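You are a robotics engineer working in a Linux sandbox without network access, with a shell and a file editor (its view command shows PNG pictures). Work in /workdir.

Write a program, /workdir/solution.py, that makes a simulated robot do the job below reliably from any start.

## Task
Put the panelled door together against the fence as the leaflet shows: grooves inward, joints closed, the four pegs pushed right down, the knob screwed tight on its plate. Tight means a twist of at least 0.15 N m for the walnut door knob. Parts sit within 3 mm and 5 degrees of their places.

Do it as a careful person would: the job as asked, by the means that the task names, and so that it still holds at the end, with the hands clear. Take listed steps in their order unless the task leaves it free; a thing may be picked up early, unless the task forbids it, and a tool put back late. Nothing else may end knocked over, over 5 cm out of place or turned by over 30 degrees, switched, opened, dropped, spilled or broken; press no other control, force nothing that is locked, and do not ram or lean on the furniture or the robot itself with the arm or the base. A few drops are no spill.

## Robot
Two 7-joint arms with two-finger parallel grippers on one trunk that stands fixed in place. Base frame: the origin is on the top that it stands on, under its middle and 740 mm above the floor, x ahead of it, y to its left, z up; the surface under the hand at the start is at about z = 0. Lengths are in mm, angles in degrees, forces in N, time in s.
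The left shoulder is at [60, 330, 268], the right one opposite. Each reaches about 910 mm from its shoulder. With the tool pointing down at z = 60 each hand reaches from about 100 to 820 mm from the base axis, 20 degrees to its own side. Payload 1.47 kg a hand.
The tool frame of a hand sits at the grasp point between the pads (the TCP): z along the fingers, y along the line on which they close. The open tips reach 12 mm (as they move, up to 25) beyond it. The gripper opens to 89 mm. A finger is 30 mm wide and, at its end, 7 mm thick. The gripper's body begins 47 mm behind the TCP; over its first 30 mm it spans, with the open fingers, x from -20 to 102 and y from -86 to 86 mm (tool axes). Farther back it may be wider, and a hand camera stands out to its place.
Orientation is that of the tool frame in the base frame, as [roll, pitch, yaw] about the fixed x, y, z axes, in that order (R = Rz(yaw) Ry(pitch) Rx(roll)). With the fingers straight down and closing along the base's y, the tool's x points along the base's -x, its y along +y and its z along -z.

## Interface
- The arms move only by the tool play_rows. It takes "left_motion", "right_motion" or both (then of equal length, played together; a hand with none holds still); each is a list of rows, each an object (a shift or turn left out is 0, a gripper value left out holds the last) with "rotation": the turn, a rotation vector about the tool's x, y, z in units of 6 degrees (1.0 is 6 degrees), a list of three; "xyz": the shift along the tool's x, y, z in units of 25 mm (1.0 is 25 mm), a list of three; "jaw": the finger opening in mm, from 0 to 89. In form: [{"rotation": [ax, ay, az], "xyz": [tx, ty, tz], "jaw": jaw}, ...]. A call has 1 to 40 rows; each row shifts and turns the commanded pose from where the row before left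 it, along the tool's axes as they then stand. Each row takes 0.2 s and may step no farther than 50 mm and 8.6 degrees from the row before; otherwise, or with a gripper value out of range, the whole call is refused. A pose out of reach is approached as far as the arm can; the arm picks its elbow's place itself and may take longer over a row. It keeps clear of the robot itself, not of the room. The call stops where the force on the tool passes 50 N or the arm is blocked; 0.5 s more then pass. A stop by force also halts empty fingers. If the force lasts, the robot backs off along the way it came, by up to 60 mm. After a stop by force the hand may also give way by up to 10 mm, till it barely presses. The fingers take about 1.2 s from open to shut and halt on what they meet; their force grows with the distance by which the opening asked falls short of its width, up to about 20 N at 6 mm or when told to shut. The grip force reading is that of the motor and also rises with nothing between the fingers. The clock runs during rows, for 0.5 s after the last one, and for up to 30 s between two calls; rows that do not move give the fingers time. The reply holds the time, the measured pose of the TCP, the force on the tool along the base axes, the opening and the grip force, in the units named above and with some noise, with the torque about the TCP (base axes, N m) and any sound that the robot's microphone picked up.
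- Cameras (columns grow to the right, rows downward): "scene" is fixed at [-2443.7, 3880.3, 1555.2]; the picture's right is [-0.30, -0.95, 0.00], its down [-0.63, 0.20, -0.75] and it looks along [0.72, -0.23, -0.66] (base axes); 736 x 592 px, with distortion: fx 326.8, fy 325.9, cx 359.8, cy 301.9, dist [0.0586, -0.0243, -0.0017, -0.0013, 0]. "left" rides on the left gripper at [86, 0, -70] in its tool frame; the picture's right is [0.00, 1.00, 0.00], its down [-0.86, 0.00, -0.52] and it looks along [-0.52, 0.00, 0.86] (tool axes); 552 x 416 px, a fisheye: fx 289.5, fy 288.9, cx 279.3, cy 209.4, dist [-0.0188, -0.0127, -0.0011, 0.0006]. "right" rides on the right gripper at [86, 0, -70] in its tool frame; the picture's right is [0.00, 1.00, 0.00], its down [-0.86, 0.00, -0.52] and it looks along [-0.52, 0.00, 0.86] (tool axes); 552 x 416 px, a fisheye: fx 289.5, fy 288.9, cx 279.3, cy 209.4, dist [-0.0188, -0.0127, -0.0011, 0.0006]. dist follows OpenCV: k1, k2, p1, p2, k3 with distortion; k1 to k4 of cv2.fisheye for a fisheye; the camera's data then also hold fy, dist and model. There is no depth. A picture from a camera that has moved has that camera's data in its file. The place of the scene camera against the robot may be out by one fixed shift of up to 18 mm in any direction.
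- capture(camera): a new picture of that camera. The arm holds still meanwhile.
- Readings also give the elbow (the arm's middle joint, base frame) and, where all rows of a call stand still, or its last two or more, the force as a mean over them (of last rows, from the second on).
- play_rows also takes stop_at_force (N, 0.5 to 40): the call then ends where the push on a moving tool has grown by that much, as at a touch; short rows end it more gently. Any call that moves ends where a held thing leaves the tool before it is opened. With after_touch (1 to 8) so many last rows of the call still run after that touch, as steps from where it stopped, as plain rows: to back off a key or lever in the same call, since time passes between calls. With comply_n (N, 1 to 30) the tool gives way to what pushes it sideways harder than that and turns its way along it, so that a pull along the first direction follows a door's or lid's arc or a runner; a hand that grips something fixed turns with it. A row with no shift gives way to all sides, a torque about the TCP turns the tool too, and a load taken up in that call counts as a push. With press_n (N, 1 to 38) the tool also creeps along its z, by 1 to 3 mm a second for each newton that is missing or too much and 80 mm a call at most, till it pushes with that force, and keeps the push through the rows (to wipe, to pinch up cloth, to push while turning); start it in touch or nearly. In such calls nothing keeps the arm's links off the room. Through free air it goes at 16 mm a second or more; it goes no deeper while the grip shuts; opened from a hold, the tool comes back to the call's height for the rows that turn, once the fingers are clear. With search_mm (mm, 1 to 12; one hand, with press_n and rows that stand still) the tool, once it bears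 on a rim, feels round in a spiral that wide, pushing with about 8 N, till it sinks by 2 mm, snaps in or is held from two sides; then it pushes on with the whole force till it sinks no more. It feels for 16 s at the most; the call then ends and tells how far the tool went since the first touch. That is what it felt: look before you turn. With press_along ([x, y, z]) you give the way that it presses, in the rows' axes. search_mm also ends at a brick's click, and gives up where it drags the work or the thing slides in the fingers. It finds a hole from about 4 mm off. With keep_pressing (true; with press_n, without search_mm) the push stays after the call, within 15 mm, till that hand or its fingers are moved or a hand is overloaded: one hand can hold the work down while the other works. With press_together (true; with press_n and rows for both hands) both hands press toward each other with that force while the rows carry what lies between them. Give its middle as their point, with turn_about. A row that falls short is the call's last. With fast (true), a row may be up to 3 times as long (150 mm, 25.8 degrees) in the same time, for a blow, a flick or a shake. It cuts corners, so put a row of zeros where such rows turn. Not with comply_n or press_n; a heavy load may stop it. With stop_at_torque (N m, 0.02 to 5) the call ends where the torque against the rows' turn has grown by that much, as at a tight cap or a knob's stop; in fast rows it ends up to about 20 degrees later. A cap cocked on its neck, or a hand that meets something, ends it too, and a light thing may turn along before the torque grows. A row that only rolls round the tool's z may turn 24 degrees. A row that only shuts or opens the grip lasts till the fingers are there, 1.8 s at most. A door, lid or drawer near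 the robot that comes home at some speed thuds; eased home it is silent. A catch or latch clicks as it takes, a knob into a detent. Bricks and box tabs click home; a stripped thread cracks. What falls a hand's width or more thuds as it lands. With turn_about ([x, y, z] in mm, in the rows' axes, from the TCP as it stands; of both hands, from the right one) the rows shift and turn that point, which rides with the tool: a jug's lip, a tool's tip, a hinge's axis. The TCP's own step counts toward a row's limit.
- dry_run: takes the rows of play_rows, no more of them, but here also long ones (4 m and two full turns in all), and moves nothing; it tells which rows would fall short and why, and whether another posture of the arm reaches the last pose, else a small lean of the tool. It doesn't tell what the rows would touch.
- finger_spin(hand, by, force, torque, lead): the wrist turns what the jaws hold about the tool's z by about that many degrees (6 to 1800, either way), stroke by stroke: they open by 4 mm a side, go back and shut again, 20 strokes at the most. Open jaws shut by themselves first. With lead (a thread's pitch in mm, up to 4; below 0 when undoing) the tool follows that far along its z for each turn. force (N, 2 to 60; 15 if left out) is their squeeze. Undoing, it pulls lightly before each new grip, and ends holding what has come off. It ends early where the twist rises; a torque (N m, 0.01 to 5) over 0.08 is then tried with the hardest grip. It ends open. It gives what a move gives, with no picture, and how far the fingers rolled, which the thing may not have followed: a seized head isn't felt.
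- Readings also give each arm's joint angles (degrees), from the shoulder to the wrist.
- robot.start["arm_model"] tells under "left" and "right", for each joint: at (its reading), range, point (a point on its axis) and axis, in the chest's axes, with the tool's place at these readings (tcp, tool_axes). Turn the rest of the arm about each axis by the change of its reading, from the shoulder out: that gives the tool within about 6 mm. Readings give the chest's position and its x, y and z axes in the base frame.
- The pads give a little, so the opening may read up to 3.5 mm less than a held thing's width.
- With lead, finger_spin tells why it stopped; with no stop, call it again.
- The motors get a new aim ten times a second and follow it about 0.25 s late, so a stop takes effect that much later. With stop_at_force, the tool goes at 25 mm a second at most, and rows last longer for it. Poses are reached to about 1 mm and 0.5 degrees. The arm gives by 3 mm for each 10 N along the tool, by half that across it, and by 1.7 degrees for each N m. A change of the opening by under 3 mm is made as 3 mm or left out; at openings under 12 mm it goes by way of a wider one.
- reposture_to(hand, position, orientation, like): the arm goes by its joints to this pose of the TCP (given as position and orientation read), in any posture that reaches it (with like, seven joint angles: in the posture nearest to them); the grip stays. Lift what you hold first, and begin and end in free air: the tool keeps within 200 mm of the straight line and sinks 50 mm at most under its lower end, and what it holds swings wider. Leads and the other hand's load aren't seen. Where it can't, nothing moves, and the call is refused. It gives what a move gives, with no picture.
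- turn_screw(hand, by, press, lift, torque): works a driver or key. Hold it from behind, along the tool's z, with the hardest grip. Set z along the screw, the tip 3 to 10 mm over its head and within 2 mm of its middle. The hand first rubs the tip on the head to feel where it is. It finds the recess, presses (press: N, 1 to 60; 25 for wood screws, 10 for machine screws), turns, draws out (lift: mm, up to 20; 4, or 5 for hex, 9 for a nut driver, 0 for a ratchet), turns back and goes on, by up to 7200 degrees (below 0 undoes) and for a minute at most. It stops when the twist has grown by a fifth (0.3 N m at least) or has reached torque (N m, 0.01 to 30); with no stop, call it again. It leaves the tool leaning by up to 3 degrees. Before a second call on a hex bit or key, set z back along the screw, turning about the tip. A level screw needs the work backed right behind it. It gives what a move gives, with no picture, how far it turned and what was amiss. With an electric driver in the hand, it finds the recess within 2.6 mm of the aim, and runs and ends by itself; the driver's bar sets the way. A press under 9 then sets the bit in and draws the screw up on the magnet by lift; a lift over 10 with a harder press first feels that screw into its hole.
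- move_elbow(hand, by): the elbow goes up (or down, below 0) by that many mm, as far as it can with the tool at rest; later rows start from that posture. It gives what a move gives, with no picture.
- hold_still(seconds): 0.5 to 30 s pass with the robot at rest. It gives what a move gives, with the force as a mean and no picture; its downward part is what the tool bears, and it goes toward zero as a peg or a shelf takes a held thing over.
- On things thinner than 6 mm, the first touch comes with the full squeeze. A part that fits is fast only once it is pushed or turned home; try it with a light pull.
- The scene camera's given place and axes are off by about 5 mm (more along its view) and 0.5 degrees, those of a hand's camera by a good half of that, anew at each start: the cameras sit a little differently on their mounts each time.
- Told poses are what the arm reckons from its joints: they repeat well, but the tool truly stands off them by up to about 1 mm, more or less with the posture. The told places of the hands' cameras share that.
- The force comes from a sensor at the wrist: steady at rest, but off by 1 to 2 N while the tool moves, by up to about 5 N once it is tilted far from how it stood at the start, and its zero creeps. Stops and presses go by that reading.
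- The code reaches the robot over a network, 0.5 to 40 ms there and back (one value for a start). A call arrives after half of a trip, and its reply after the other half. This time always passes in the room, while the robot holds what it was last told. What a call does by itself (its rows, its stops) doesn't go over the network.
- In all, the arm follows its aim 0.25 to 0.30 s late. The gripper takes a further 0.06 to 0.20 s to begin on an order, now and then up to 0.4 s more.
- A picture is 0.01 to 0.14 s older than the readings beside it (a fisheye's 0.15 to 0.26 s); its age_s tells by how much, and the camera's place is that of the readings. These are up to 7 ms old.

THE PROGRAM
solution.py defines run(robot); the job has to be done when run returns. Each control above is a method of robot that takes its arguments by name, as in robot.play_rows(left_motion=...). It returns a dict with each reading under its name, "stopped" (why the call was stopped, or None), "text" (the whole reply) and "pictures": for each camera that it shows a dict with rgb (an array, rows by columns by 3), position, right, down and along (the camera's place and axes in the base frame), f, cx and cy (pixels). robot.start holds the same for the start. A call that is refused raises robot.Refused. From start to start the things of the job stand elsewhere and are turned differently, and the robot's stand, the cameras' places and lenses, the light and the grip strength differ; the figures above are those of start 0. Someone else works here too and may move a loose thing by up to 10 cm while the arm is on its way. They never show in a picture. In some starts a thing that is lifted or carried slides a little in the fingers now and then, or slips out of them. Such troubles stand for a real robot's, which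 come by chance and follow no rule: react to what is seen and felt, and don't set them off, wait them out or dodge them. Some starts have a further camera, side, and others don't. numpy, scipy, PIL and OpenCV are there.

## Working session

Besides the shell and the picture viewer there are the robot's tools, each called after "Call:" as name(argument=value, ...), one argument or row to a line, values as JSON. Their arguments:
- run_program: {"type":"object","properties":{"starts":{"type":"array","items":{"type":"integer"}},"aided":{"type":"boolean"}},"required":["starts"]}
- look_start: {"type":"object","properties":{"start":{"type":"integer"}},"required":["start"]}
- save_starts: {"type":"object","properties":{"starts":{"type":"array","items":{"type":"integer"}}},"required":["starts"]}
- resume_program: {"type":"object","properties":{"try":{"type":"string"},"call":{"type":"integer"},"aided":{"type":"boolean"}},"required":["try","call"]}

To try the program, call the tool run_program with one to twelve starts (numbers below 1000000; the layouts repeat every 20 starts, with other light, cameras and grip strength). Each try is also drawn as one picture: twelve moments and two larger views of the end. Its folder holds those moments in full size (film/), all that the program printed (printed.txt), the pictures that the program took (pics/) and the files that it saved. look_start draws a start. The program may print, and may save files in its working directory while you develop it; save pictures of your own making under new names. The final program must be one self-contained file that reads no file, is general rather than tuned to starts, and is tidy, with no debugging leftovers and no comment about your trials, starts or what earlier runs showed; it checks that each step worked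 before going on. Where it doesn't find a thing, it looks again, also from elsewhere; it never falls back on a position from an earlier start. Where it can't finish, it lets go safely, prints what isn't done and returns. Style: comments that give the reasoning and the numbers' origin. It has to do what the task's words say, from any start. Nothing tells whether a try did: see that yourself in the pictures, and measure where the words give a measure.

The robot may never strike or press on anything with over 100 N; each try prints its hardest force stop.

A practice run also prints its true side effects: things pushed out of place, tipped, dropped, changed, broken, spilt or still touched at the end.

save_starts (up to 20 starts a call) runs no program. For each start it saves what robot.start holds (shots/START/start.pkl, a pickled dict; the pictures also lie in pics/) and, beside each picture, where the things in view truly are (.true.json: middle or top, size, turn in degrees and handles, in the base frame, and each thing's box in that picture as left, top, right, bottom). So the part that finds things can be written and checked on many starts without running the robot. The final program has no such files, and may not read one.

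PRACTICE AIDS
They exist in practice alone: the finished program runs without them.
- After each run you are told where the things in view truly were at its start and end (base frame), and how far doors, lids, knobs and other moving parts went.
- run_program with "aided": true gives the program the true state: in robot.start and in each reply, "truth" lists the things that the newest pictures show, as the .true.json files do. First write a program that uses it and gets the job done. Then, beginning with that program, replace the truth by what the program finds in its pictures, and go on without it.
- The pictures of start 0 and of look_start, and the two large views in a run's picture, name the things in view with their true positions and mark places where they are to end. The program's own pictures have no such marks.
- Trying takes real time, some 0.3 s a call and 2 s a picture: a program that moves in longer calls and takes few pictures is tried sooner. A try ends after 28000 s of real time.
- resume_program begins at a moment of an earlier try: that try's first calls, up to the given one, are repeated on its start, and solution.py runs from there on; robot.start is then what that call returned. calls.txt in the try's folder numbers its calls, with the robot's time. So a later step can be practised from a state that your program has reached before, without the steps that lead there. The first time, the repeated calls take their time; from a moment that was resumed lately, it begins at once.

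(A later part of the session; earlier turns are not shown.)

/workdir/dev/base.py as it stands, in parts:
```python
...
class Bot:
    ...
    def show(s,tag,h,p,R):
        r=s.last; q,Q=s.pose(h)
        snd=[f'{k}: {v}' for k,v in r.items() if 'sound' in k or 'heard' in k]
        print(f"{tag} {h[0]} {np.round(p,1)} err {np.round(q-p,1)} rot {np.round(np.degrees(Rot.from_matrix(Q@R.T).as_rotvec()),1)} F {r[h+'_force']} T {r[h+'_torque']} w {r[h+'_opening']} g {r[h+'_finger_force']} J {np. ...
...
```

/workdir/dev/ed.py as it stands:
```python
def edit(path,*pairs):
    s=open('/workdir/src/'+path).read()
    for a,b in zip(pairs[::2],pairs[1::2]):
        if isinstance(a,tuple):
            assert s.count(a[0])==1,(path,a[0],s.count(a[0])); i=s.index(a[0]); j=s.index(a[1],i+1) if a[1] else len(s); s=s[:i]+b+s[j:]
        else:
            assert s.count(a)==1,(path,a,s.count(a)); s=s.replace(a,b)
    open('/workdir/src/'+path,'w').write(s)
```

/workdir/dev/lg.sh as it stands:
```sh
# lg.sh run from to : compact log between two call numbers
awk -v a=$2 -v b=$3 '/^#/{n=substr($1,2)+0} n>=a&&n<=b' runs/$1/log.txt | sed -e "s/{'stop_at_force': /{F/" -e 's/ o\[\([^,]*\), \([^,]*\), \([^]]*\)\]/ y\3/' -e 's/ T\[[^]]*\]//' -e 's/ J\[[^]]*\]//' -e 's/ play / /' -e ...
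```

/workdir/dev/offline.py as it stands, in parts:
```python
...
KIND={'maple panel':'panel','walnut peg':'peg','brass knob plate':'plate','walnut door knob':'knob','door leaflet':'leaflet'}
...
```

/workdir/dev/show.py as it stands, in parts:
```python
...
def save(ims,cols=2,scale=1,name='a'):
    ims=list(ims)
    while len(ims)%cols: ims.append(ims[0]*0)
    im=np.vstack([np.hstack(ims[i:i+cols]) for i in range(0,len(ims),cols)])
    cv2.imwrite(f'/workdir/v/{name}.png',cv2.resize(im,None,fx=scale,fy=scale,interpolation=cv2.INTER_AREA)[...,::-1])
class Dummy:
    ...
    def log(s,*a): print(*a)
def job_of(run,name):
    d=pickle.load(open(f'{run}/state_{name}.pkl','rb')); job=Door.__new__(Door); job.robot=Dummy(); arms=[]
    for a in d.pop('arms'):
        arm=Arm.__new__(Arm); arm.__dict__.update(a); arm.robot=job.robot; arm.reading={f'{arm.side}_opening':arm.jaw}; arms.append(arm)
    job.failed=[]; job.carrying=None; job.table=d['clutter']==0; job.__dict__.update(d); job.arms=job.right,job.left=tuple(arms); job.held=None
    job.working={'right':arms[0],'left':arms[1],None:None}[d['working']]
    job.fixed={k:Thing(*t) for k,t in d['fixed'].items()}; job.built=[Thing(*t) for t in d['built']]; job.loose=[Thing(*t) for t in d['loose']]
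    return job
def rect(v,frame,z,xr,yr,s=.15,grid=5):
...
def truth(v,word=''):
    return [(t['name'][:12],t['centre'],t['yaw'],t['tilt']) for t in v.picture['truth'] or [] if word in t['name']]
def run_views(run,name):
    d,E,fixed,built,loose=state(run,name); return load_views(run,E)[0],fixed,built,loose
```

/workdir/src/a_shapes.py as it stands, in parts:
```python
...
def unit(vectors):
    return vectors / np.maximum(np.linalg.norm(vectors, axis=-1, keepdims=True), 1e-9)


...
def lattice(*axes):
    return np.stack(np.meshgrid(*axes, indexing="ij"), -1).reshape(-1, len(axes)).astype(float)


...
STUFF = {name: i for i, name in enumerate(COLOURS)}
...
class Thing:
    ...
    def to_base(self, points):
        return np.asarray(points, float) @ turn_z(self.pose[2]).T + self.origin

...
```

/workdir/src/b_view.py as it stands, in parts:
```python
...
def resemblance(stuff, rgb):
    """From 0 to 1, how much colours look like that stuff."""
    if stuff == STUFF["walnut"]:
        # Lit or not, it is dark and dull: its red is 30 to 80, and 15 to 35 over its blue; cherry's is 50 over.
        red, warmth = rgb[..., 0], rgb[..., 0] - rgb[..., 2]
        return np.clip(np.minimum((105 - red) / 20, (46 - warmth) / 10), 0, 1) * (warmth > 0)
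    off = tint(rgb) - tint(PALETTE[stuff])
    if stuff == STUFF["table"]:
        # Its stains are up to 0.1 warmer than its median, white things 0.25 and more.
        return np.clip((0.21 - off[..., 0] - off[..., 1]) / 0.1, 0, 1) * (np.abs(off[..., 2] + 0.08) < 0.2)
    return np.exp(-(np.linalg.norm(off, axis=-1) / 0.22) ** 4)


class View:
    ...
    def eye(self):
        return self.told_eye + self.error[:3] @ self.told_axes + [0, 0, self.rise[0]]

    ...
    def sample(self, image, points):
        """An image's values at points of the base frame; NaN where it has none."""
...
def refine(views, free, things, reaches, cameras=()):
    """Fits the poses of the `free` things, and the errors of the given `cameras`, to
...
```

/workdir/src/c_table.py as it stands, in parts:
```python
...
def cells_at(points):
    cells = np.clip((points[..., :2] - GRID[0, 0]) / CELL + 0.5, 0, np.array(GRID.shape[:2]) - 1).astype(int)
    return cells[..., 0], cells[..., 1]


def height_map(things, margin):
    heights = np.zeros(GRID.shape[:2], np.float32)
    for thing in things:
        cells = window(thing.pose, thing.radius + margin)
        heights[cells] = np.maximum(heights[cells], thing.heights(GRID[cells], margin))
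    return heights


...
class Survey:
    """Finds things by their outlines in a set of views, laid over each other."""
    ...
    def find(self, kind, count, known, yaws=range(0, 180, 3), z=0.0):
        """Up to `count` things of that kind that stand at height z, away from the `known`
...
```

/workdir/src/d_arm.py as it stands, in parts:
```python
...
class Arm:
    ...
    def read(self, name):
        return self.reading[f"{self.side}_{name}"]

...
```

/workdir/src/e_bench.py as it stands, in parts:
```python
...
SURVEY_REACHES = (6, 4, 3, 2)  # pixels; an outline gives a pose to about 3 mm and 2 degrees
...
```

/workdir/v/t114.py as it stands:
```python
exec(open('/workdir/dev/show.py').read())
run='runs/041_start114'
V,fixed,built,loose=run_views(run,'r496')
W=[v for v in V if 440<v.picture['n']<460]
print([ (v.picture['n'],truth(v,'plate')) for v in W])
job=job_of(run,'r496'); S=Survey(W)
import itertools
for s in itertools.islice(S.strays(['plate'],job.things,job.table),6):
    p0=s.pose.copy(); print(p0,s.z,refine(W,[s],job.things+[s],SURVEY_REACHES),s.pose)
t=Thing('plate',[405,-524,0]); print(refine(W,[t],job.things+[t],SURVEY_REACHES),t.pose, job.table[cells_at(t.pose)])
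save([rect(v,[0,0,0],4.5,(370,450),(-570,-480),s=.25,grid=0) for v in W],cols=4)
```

View /workdir/v/a.png

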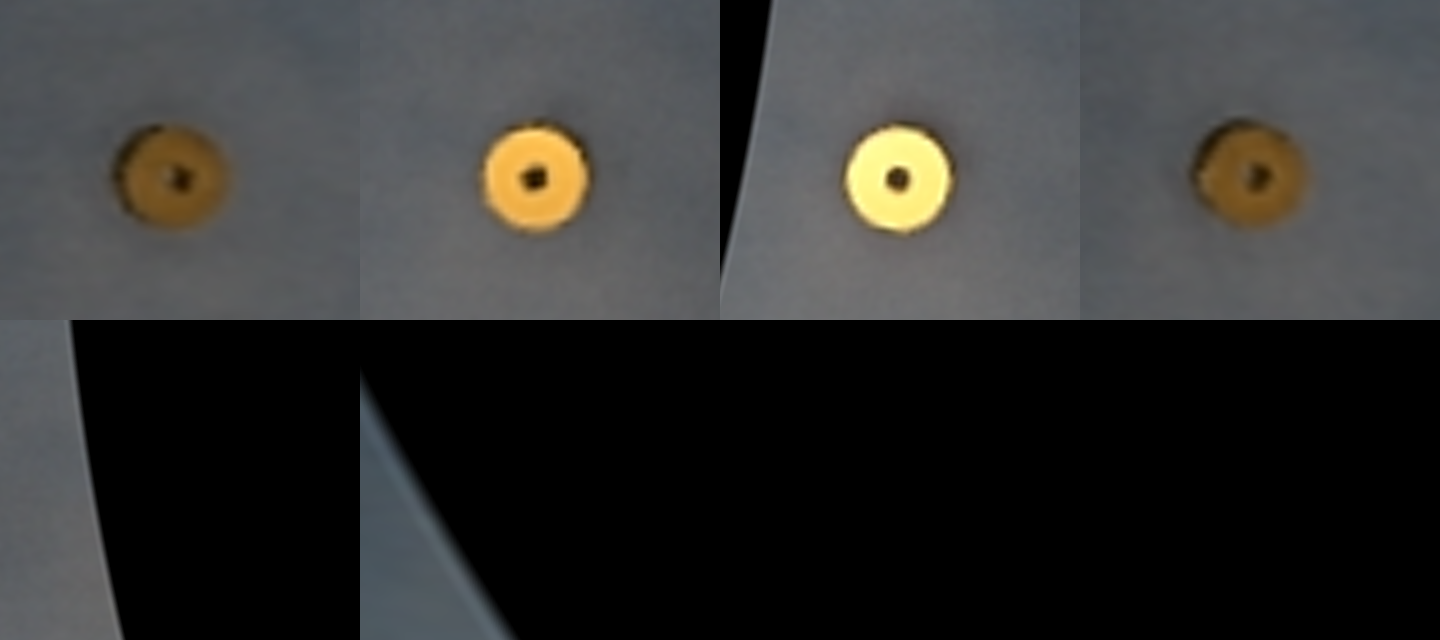

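```bash
cd /workdir; cat > v/brass.py <<'E'
exec(open('/workdir/dev/show.py').read())
import os
from multiprocessing import Pool
def one(run):
    try: V,fixed,built,loose=run_views(run,'1')
    except Exception as e: return []
    out=[]
    for v in V:
        if v.eye[2]<300 and not any(t['name'].startswith('brass') for t in v.picture['truth'] or []): continue
        for t in v.picture['truth'] or []:
            k=KIND.get(t['name'],t['name'])
            if t['tilt']>5: continue
            if k=='plate': P=np.array([[8*np.cos(a),8*np.sin(a),0] for a in np.arange(0,6.2,.8)])+[*t['centre'][:2],t['centre'][2]+2.2]
            elif k in('panel','narrow rail','end rail') and v.eye[2]>300: P=Thing(k,[*t['centre'][:2],t['yaw']]).to_base(lattice([-30,0,30],[-5,5],[18]))
            else: continue
            c=v.sample(v.smooth,P)
            if np.isfinite(c).all(): out.append((k,run,v.picture['n'],*np.median(c,0),unit(v.eye-P[0])[2],v.eye[2]))
        if v.eye[2]>300 and 'peg block' in fixed:
            P=fixed['peg block'].to_base(lattice([-10,10],[-10,10],[16])); c=v.sample(v.smooth,P)
            if np.isfinite(c).all(): out.append(('beech',run,v.picture['n'],*np.median(c,0),unit(v.eye-P[0])[2],v.eye[2]))
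    return out
runs=[r for p in('029','030','031','041') for r in glob.glob(f'runs/{p}_*')]
with Pool(4) as p: R=sum(p.map(one,runs),[])
pickle.dump(R,open('v/brass.pkl','wb'))
E
nproc; time python3 v/brass.py; python3 - <<'E'
import pickle,numpy as np,cv2
R=pickle.load(open('/workdir/v/brass.pkl','rb'))
im=np.full((700,1400,3),255,np.uint8)
col={'plate':(0,160,255),'panel':(0,180,0),'narrow rail':(0,0,200),'end rail':(0,0,200),'beech':(200,0,0)}
for k,run,n,r,g,b,st,z in R:
    if k=='plate' and (z<300 or st<0.75): continue
    a,c,d=np.log((r+4)/(g+4)),np.log((g+4)/(b+4)),np.log(g+4)
    cv2.circle(im,(int(200+a*600),int(650-c*400)),2,col[k],-1); cv2.circle(im,(int(750+(d-3.5)*280),int(650-c*400)),2,col[k],-1)
for c in np.arange(0,1.6,.2): cv2.putText(im,f'{c:.1f}',(0,int(650-c*400)),0,.5,(0,0,0)); cv2.line(im,(30,int(650-c*400)),(1400,int(650-c*400)),(200,200,200))
for a in np.arange(-.2,.8,.1): cv2.putText(im,f'{a:.1f}',(int(190+a*600),690),0,.5,(0,0,0))
for g in (40,60,100,150,200,255): cv2.putText(im,f'{g}',(int(740+(np.log(g+4)-3.5)*280),690),0,.5,(0,0,0))
cv2.imwrite('/workdir/v/a.png',im)
E
```

```text
2
real	0m46.301s
user	1m5.874s
sys	0m21.679s
```

View /workdir/v/a.png

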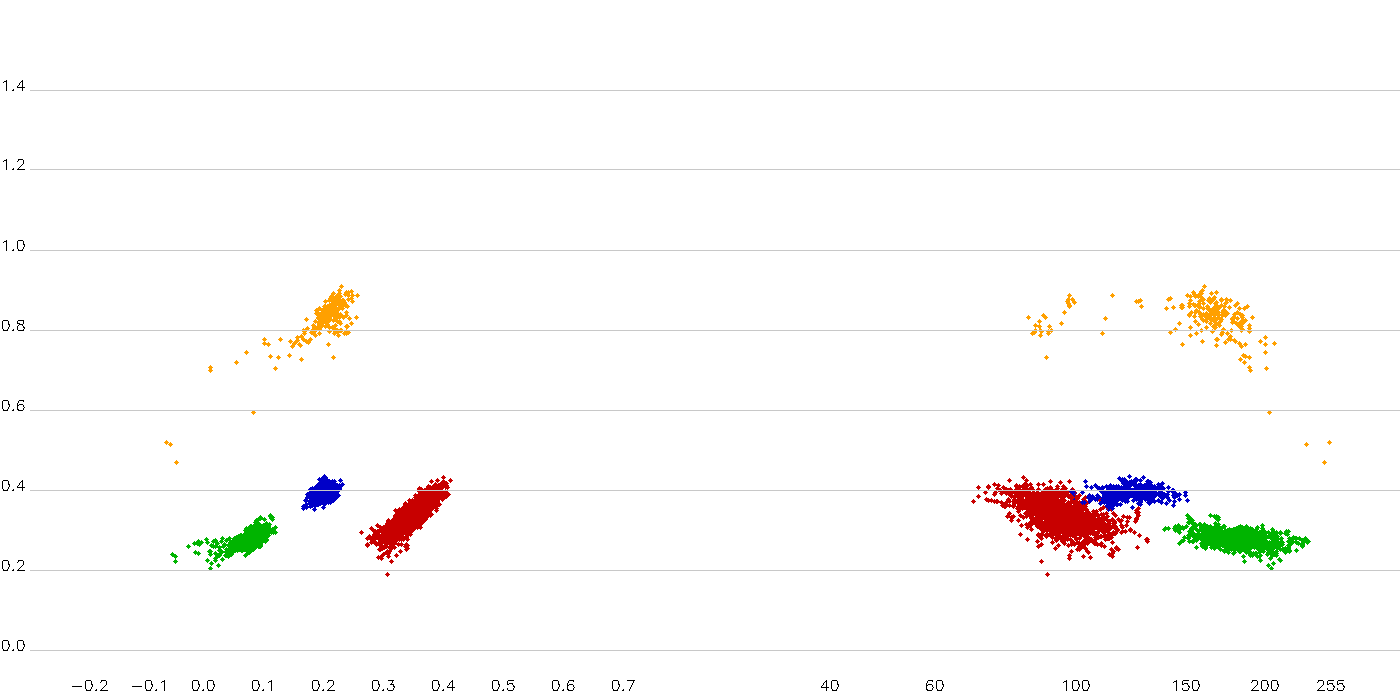

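```bash
cd /workdir; python3 - <<'E'
import sys; sys.path.insert(0,'dev')
from ed import edit
edit('b_view.py',
'''    if stuff == STUFF["table"]:
''','''    if stuff == STUFF["brass"]:
        # Dull or glinting, it keeps its yellowness to within 0.1; the woods have 0.35 to 0.6 less.
        return np.clip((off[..., 1] - off[..., 0] + 0.24) / 0.15, 0, 1) * (rgb[..., 1] > 45)
    if stuff == STUFF["table"]:
''')
E
python3 v/t114.py; python3 -c "
import numpy as np
r,g,b=np.log(np.array([140,110,48])+4);print(g-b-(r-g))"
W=170 bash dev/lg.sh 041_start110 180 405 x | grep -A12 -E '^> sweep|^  built|RETRY' | grep -v -E ' cap |y-?[0-9.]+ F.* w88| move ' | head -90
```

```text
[(442, [('brass knob p', [405.0, -524.0, 2.0], -93.0, 0)]), (446, [('brass knob p', [405.0, -524.0, 2.0], -93.0, 0)]), (448, [('brass knob p', [405.0, -524.0, 2.0], -93.0, 0)]), (451, [('brass knob p', [405.0, -524.0, 2.0], -93.0, 0)]), (453, [('brass knob p', [405.0, -524.0, 2.0], -93.0, 0)]), (456, [('brass knob p', [405.0, -524.0, 2.0], -93.0, 0)]), (458, [('brass knob p', [405.0, -524.0, 2.0], -93.0, 0)])]
[ 406. -524.    0.] 0.0 [np.float64(0.8866666666666667)] [ 405.17 -524.44    0.  ]
[np.float64(0.8866666666666667)] [ 405.17 -524.44    0.  ] 1
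0.5513398786315631
RETRY the panel has slipped out build>step>fit>bring>lay>travel>follow
> let_go
#185 r {F5.0} t359.9 p[386.1,-67.3,40.7] y-0.1 F[0.7,0.4,0.7] w0.0 g21.1 stopped in row 6 (right hand): the force on the tool changed by as much as was asked; the command
#186 r t360.8 p[386.8,-67.1,41.3] y-0.1 F[1.4,0.1,2.2] w8.0 g0.0 
#187 r t362.2 p[386.5,-67.0,75.3] y-0.1 F[0.4,0.6,0.4] w8.0 g0.1 
=== state r187 after call 187
> survey
#188 r t365.4 p[387.8,-241.8,320.1] y14.7 F[0.6,0.7,1.0] w8.0 g0.1 
--
> sweep panel[386. -44. 0.]z28
#226 l t442.1 p[385.8,17.9,71.3] y-90.1 F[0.1,-0.1,-0.4] w60.0 g0.0 
#227 l {F6.0} t444.0 p[385.8,18.7,40.6] y-90.1 F[0.0,-0.2,-0.2] w60.0 g0.1 
#228 l {F10.0} t446.8 p[385.8,-32.1,41.6] y-90.1 F[0.0,0.0,-0.3] w60.0 g0.1 
#229 l t447.9 p[385.9,-31.6,86.5] y-90.1 F[0.0,0.0,0.0] w60.0 g0.1 
RETRY the panel lay askew build
> let_go
=== state r229 after call 229
> survey
#230 l t452.1 p[387.9,242.3,319.1] y-15.1 F[0.1,-0.1,-0.3] w60.0 g0.0 
#231 l t454.1 p[387.7,418.2,429.6] y14.8 F[0.1,0.0,-0.2] w60.0 g0.1 
--
> sweep panel[386. -44. 0.]z28
#270 r t535.2 p[385.6,18.9,72.0] y90.0 F[0.5,0.6,0.4] w60.0 g0.0 
#271 r {F6.0} t537.2 p[385.4,18.0,41.0] y89.9 F[0.1,0.8,0.5] w60.0 g0.0 
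#272 r {F10.0} t539.7 p[385.5,-31.5,41.2] y89.9 F[0.0,0.6,0.4] w60.0 g0.2 
#273 r t540.9 p[385.2,-32.0,85.8] y89.9 F[0.1,0.7,0.3] w60.0 g0.1 
RETRY the panel lay askew build
> let_go
=== state r273 after call 273
> survey
#274 r t545.0 p[389.1,-242.2,319.2] y15.2 F[0.3,0.6,0.6] w60.0 g0.0 
--
> sweep panel[386. -42. 0.]z28
#315 r t630.4 p[385.9,20.6,72.0] y90.0 F[0.2,0.3,0.3] w60.0 g0.0 
#316 r {F6.0} t632.4 p[386.4,20.6,40.9] y90.2 F[0.2,0.7,0.7] w60.0 g0.1 
#317 r {F10.0} t635.5 p[386.3,-39.2,41.5] y90.2 F[0.2,0.4,0.4] w60.0 g0.0 
#318 r t636.6 p[386.2,-39.0,86.2] y90.2 F[0.3,0.9,0.3] w60.0 g0.1 
RETRY the panel lay askew build
> let_go
=== state r318 after call 318
> survey
#319 r t640.8 p[387.3,-242.7,320.0] y15.0 F[0.3,0.5,0.7] w60.0 g0.1 
--
> sweep panel[386. -44. 0.]z28
#358 l t718.4 p[386.4,19.1,71.2] y-89.8 F[0.4,-0.1,-0.5] w60.0 g0.0 
#359 l {F6.0} t720.1 p[385.6,18.3,40.9] y-89.9 F[0.5,0.0,-0.2] w60.0 g0.1 
#360 l {F10.0} t723.0 p[385.5,-41.5,41.1] y-89.9 F[0.3,-0.3,-0.3] w60.0 g0.1 
#361 l t724.2 p[385.1,-41.3,85.9] y-89.8 F[0.3,-0.2,-0.3] w60.0 g0.0 
RETRY the panel lay askew build
> let_go
=== state r361 after call 361
> survey
#362 l t728.4 p[389.0,241.6,319.8] y-15.2 F[0.4,-0.4,-0.5] w60.0 g0.0 
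#363 l t730.3 p[388.4,417.8,431.0] y14.8 F[0.3,-0.2,-0.3] w60.0 g0.1 
```

```bash
cd /workdir; W=190 bash dev/lg.sh 041_start117 36 70 x | grep -v -E ' cap | move '
```

```text
#36 r t95.5 p[279.7,-209.9,129.7] y28.5 F[0.5,0.1,0.2] w88.9 g0.0 
#38 r t99.9 p[279.9,-210.3,129.8] y-81.6 F[0.4,0.1,0.0] w88.9 g0.0 
> fit 0
> bring end rail[ 256.6 -214. 35. ] .. site[ 390.3 -210. 0.1]
> take end rail[ 256.6 -214. 35. ] G(right,18.0,180)
#41 r t108.8 p[270.8,-203.4,74.2] y35.2 F[0.3,0.3,0.6] w45.5 g0.2 
< end rail[ 256.9 -213.7 34.9]
> seize end rail[ 256.9 -213.7 34.9] G(right,18.0,180)
#43 r {F8.0} t111.7 p[271.6,-203.4,27.3] y34.7 F[0.2,0.6,0.5] w45.5 g0.0 
#44 r t112.8 p[271.5,-203.5,27.4] y34.7 F[0.5,0.3,0.7] w36.0 g21.2 
#45 r t114.0 p[271.7,-203.5,59.6] y34.7 F[0.2,0.1,0.3] w30.1 g1.6 
RETRY the end rail is not in the fingers build>step>fit>make_room>bring>fetch>take>check_hold
> let_go
#46 r {F5.0} t114.3 p[271.6,-203.6,59.4] y34.7 F[0.4,0.2,0.0] w0.0 g1.8 stopped in row 1 (right hand): the held thing left the tool; the commanded pose is now the measured one {'stopped in r
=== state r46 after call 46
> survey
#47 r t117.8 p[387.5,-242.4,320.0] y15.1 F[0.6,0.3,0.1] w0.0 g17.2 
#48 r t119.2 p[400.3,-169.8,320.4] y-0.3 F[0.3,0.2,0.0] w84.7 g0.1 
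#50 r t121.6 p[373.7,-387.3,319.8] y4.3 F[0.4,0.5,0.3] w88.9 g0.0 
#52 r t124.8 p[341.4,-649.4,319.0] y10.1 F[0.5,0.2,0.4] w88.9 g0.0 
#55 r t128.4 p[360.2,-649.6,320.1] y76.1 F[0.5,0.1,0.3] w88.9 g0.1 
#57 r t130.3 p[348.2,-385.7,319.4] y30.5 F[0.6,0.1,0.7] w88.9 g0.1 
#58 r t132.8 p[340.8,-211.5,320.1] y0.4 F[0.5,0.0,0.2] w88.9 g0.0 
#60 r t135.9 p[270.4,-349.9,319.7] y-79.8 F[0.6,0.2,0.3] w88.9 g0.0 
#62 r t138.5 p[388.4,-417.9,430.1] y-14.9 F[0.3,0.2,0.3] w88.9 g0.0 
#63 l t140.1 p[357.3,205.8,361.2] y5.7 F[0.5,0.1,0.0] w88.9 g0.1 
#64 l t141.7 p[339.2,79.6,319.5] y0.0 F[0.3,0.3,-0.1] w88.9 g0.0 
#66 l t145.5 p[370.3,129.9,319.5] y-110.1 F[0.1,0.2,0.0] w88.9 g0.1 
> identify ..
> find_fallen ..
 built 0 knob stile[406.5 74.8 0.4] hinge stile[233.8 -12.4 4.3] end rail[269.2 266.4 151.7] narrow rail[ 371.4 -715.8 153.4] narrow rail[218. -96.3 169. ] panel[ 253.2 -332.9 15.3] panel[ 9
> fit 0
> bring narrow rail[218. -96.3 169. ] .. site[ 390.3 -210. 0.1]
> take narrow rail[218. -96.3 169. ] G(left,0.0,0)
RETRY no clear way for the hand build>step>fit>make_room>bring>fetch>take>travel
> let_go
#68 l {F5.0} t159.9 p[369.9,130.0,159.4] y-110.1 F[-0.2,0.2,0.0] w88.9 g0.1 
#69 l {F5.0} t167.3 p[369.9,130.2,23.4] y-110.1 F[0.1,0.2,0.1] w88.9 g0.1 
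#70 l t168.1 p[369.7,130.2,23.5] y-110.0 F[0.0,0.3,0.4] w88.9 g0.1 
```

```bash
cd /workdir; cat > v/t110.py <<'E'
exec(open('/workdir/dev/show.py').read())
run='runs/041_start110'
V,fixed,built,loose=run_views(run,'r229')
last=None
for v in V:
    t=[x for x in truth(v,'panel') if x[1][0]>350 and x[1][1]>-150]+[x for x in truth(v,'end rail') if x[1][0]>350 and abs(x[1][1])<30]
    if 180<v.picture['n']<420 and t!=last and t: print(v.picture['n'],t); last=t
W=[v for v in V if 187<v.picture['n']<208]
job=job_of(run,'r187')
t=Thing('panel',[386,-44,0]); print(refine(W,[t],job.things+[t],SURVEY_REACHES),t.pose,np.mean(height_map(job.things, 0)[cells_at(t.core)] > 0))
S=Survey(W); print([(x.pose) for x in S.find('panel',3,job.built+list(job.fixed.values()))])
save([rect(v,[0,0,0],12,(300,500),(-120,60),s=.5,grid=0) for v in W],cols=4)
E
python3 v/t110.py;  W=170 bash dev/lg.sh 041_start110 380 410 x | grep -E '^[><] |built'
```

```text
190 [('maple panel', [386.0, -37.0, 9.0], -179.0, 0), ('end rail', [400.0, 5.0, 9.0], 179.0, 0)]
388 [('maple panel', [400.0, -38.0, 9.0], 180.0, 0), ('end rail', [400.0, 5.0, 9.0], 179.0, 0)]
417 [('maple panel', [401.0, -37.0, 9.0], 180.0, 0), ('end rail', [400.0, 5.0, 9.0], 179.0, 0)]
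[np.float64(1.0)] [385.82 -36.91   0.41] 0.05701754385964912
[array([ 200., -550.,  153.]), array([ 322., -376.,  171.]), array([386., -40.,   0.])]
> identify ..
> find_fallen ..
 built 2 knob stile[375.6 190.6 -1.2] end rail[182. 217.8 103.5] narrow rail[ 489.8 -379.6 90.2] panel[ 198.6 -550. 151.8] panel[ 321.1 -375. 172.2] knob[ 438.6 -360.6 -4
> fit 2
> inspect 2 panel[385.8 -37.1 0.4] ..
< panel[386.3 -37.2 0.1]
> push [327.82 -37.15 -0.08] 13.251389583550804 10 30
> inspect 2 panel[399.7 -37.3 -0.1] ..
< panel[401.4 -37.9 -0.3]
> fit 3
> bring narrow rail[ 489.8 -379.6 90.2] ..
> take narrow rail[ 489.8 -379.6 90.2] G(right,0.0,0)
< narrow rail[ 490. -379.4 89.9]
> seize narrow rail[ 490. -379.4 89.9] G(right,0.0,0)
> lay narrow rail[ 489.7 -379.3 90. ]z32 G(right,-0.7,0) narrow rail[ 385.7 -103.5 179.9]
< narrow rail[ 385.1 -102.8 179.6]
> inspect 3 narrow rail[ 385.1 -102.8 179.6] ..
< narrow rail[ 385.6 -102.9 179.6]
> slide 3 narrow rail[ 385.6 -102.9 179.6] G(right,0.0,0) .. 0 -29.47897373163992
> seize narrow rail[ 385.6 -102.9 179.6] G(right,0.0,0) ..
> glide 3 narrow rail[ 385.4 -102.9 179.7] G(right,-0.3,0) .. 0 -29.47897373163992 10
```

View /workdir/v/a.png

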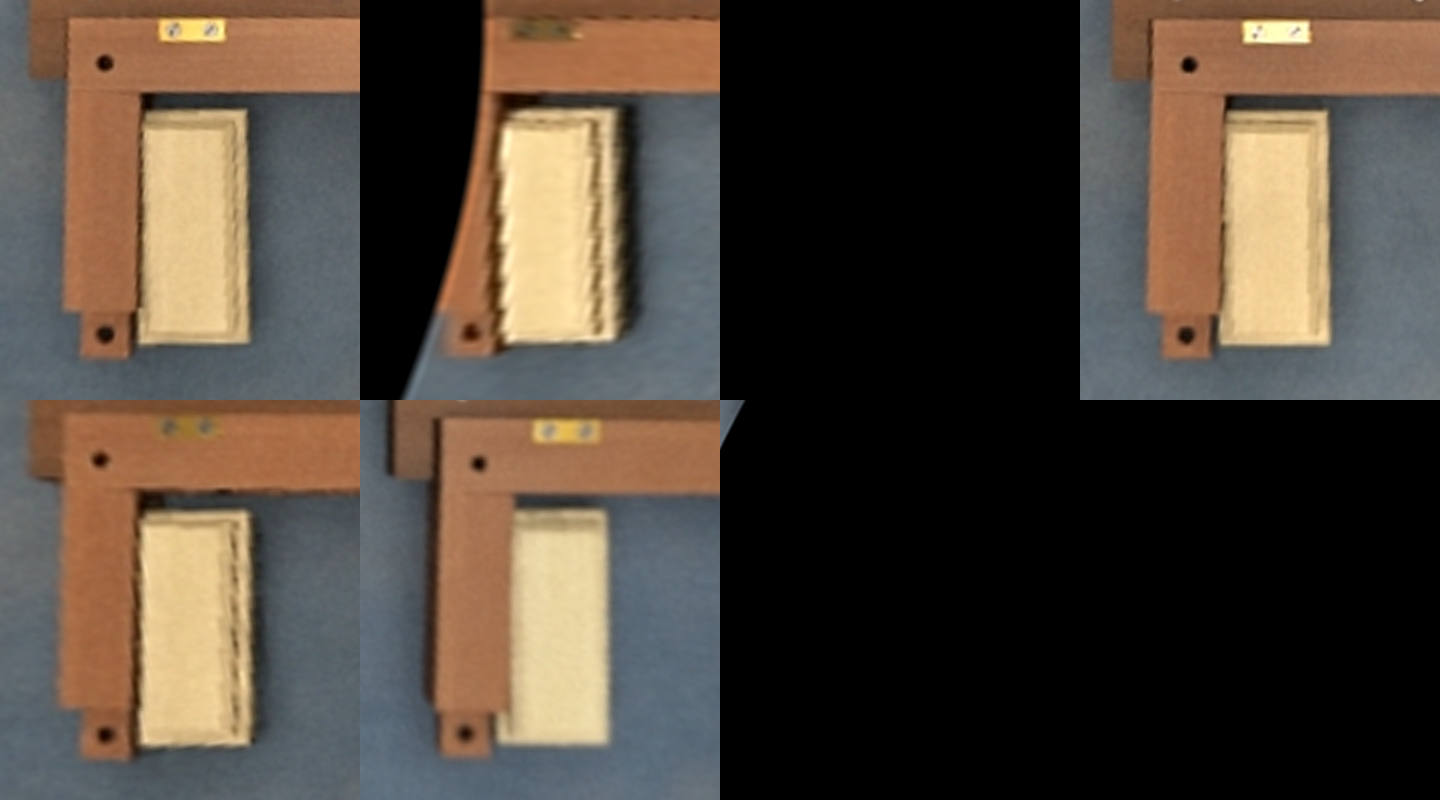

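```bash
cd /workdir && ls . src dev runs | head -120 && wc -l src/*.py
```

```text
.:
dev
pics
plot_layouts.py
runs
shots
solution.py
src
start0
v

dev:
base.py
cam.py
dry.py
dry.sh
dry2.py
e1.py
e2.py
e3.py
e4.py
e5.py
e6.py
e7.py
ed.py
errs.py
fit0.py
harness.py
kin.py
lg.sh
log.py
m1.py
m2.py
m3.py
m4.py
mk.py
offline.py
peek.py
rails.py
replay.py
sheet.py
show.py
surveys.py
t.py
t1.py
t2.py
t3.py
t4.py
upgrade.py
where.py
why.py

runs:
002_start2
003_start0
004_start0
005_start0
006_start0
007_start0
007_start17
007_start3
007_start6
008_start0
009_start0
010_start0
011_start0
012_start0
013_start0
014_start0
015_start21
015_start23
015_start26
015_start33
015_start35
015_start37
016_start33
017_start37
018_start21
018_start23
018_start26
018_start33
018_start37
018_start42
018_start44
018_start48
018_start49
018_start51
019_start25
019_start27
019_start30
019_start32
019_start34
019_start36
019_start38
019_start39
019_start40
019_start55
020_start25
020_start30
020_start39
020_start40
021_start55
022_start55
023_start55
024_start55
025_start39
026_start40
027_start39
028_start30
029_start60
029_start61
029_start62
029_start63
029_start64
029_start67
029_start70
029_start72
029_start74
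029_start79
030_start65
   303 src/a_shapes.py
   211 src/b_view.py
   159 src/c_table.py
   126 src/d_arm.py
   339 src/e_bench.py
   323 src/f_handling.py
   438 src/g_door.py
  1899 total
```

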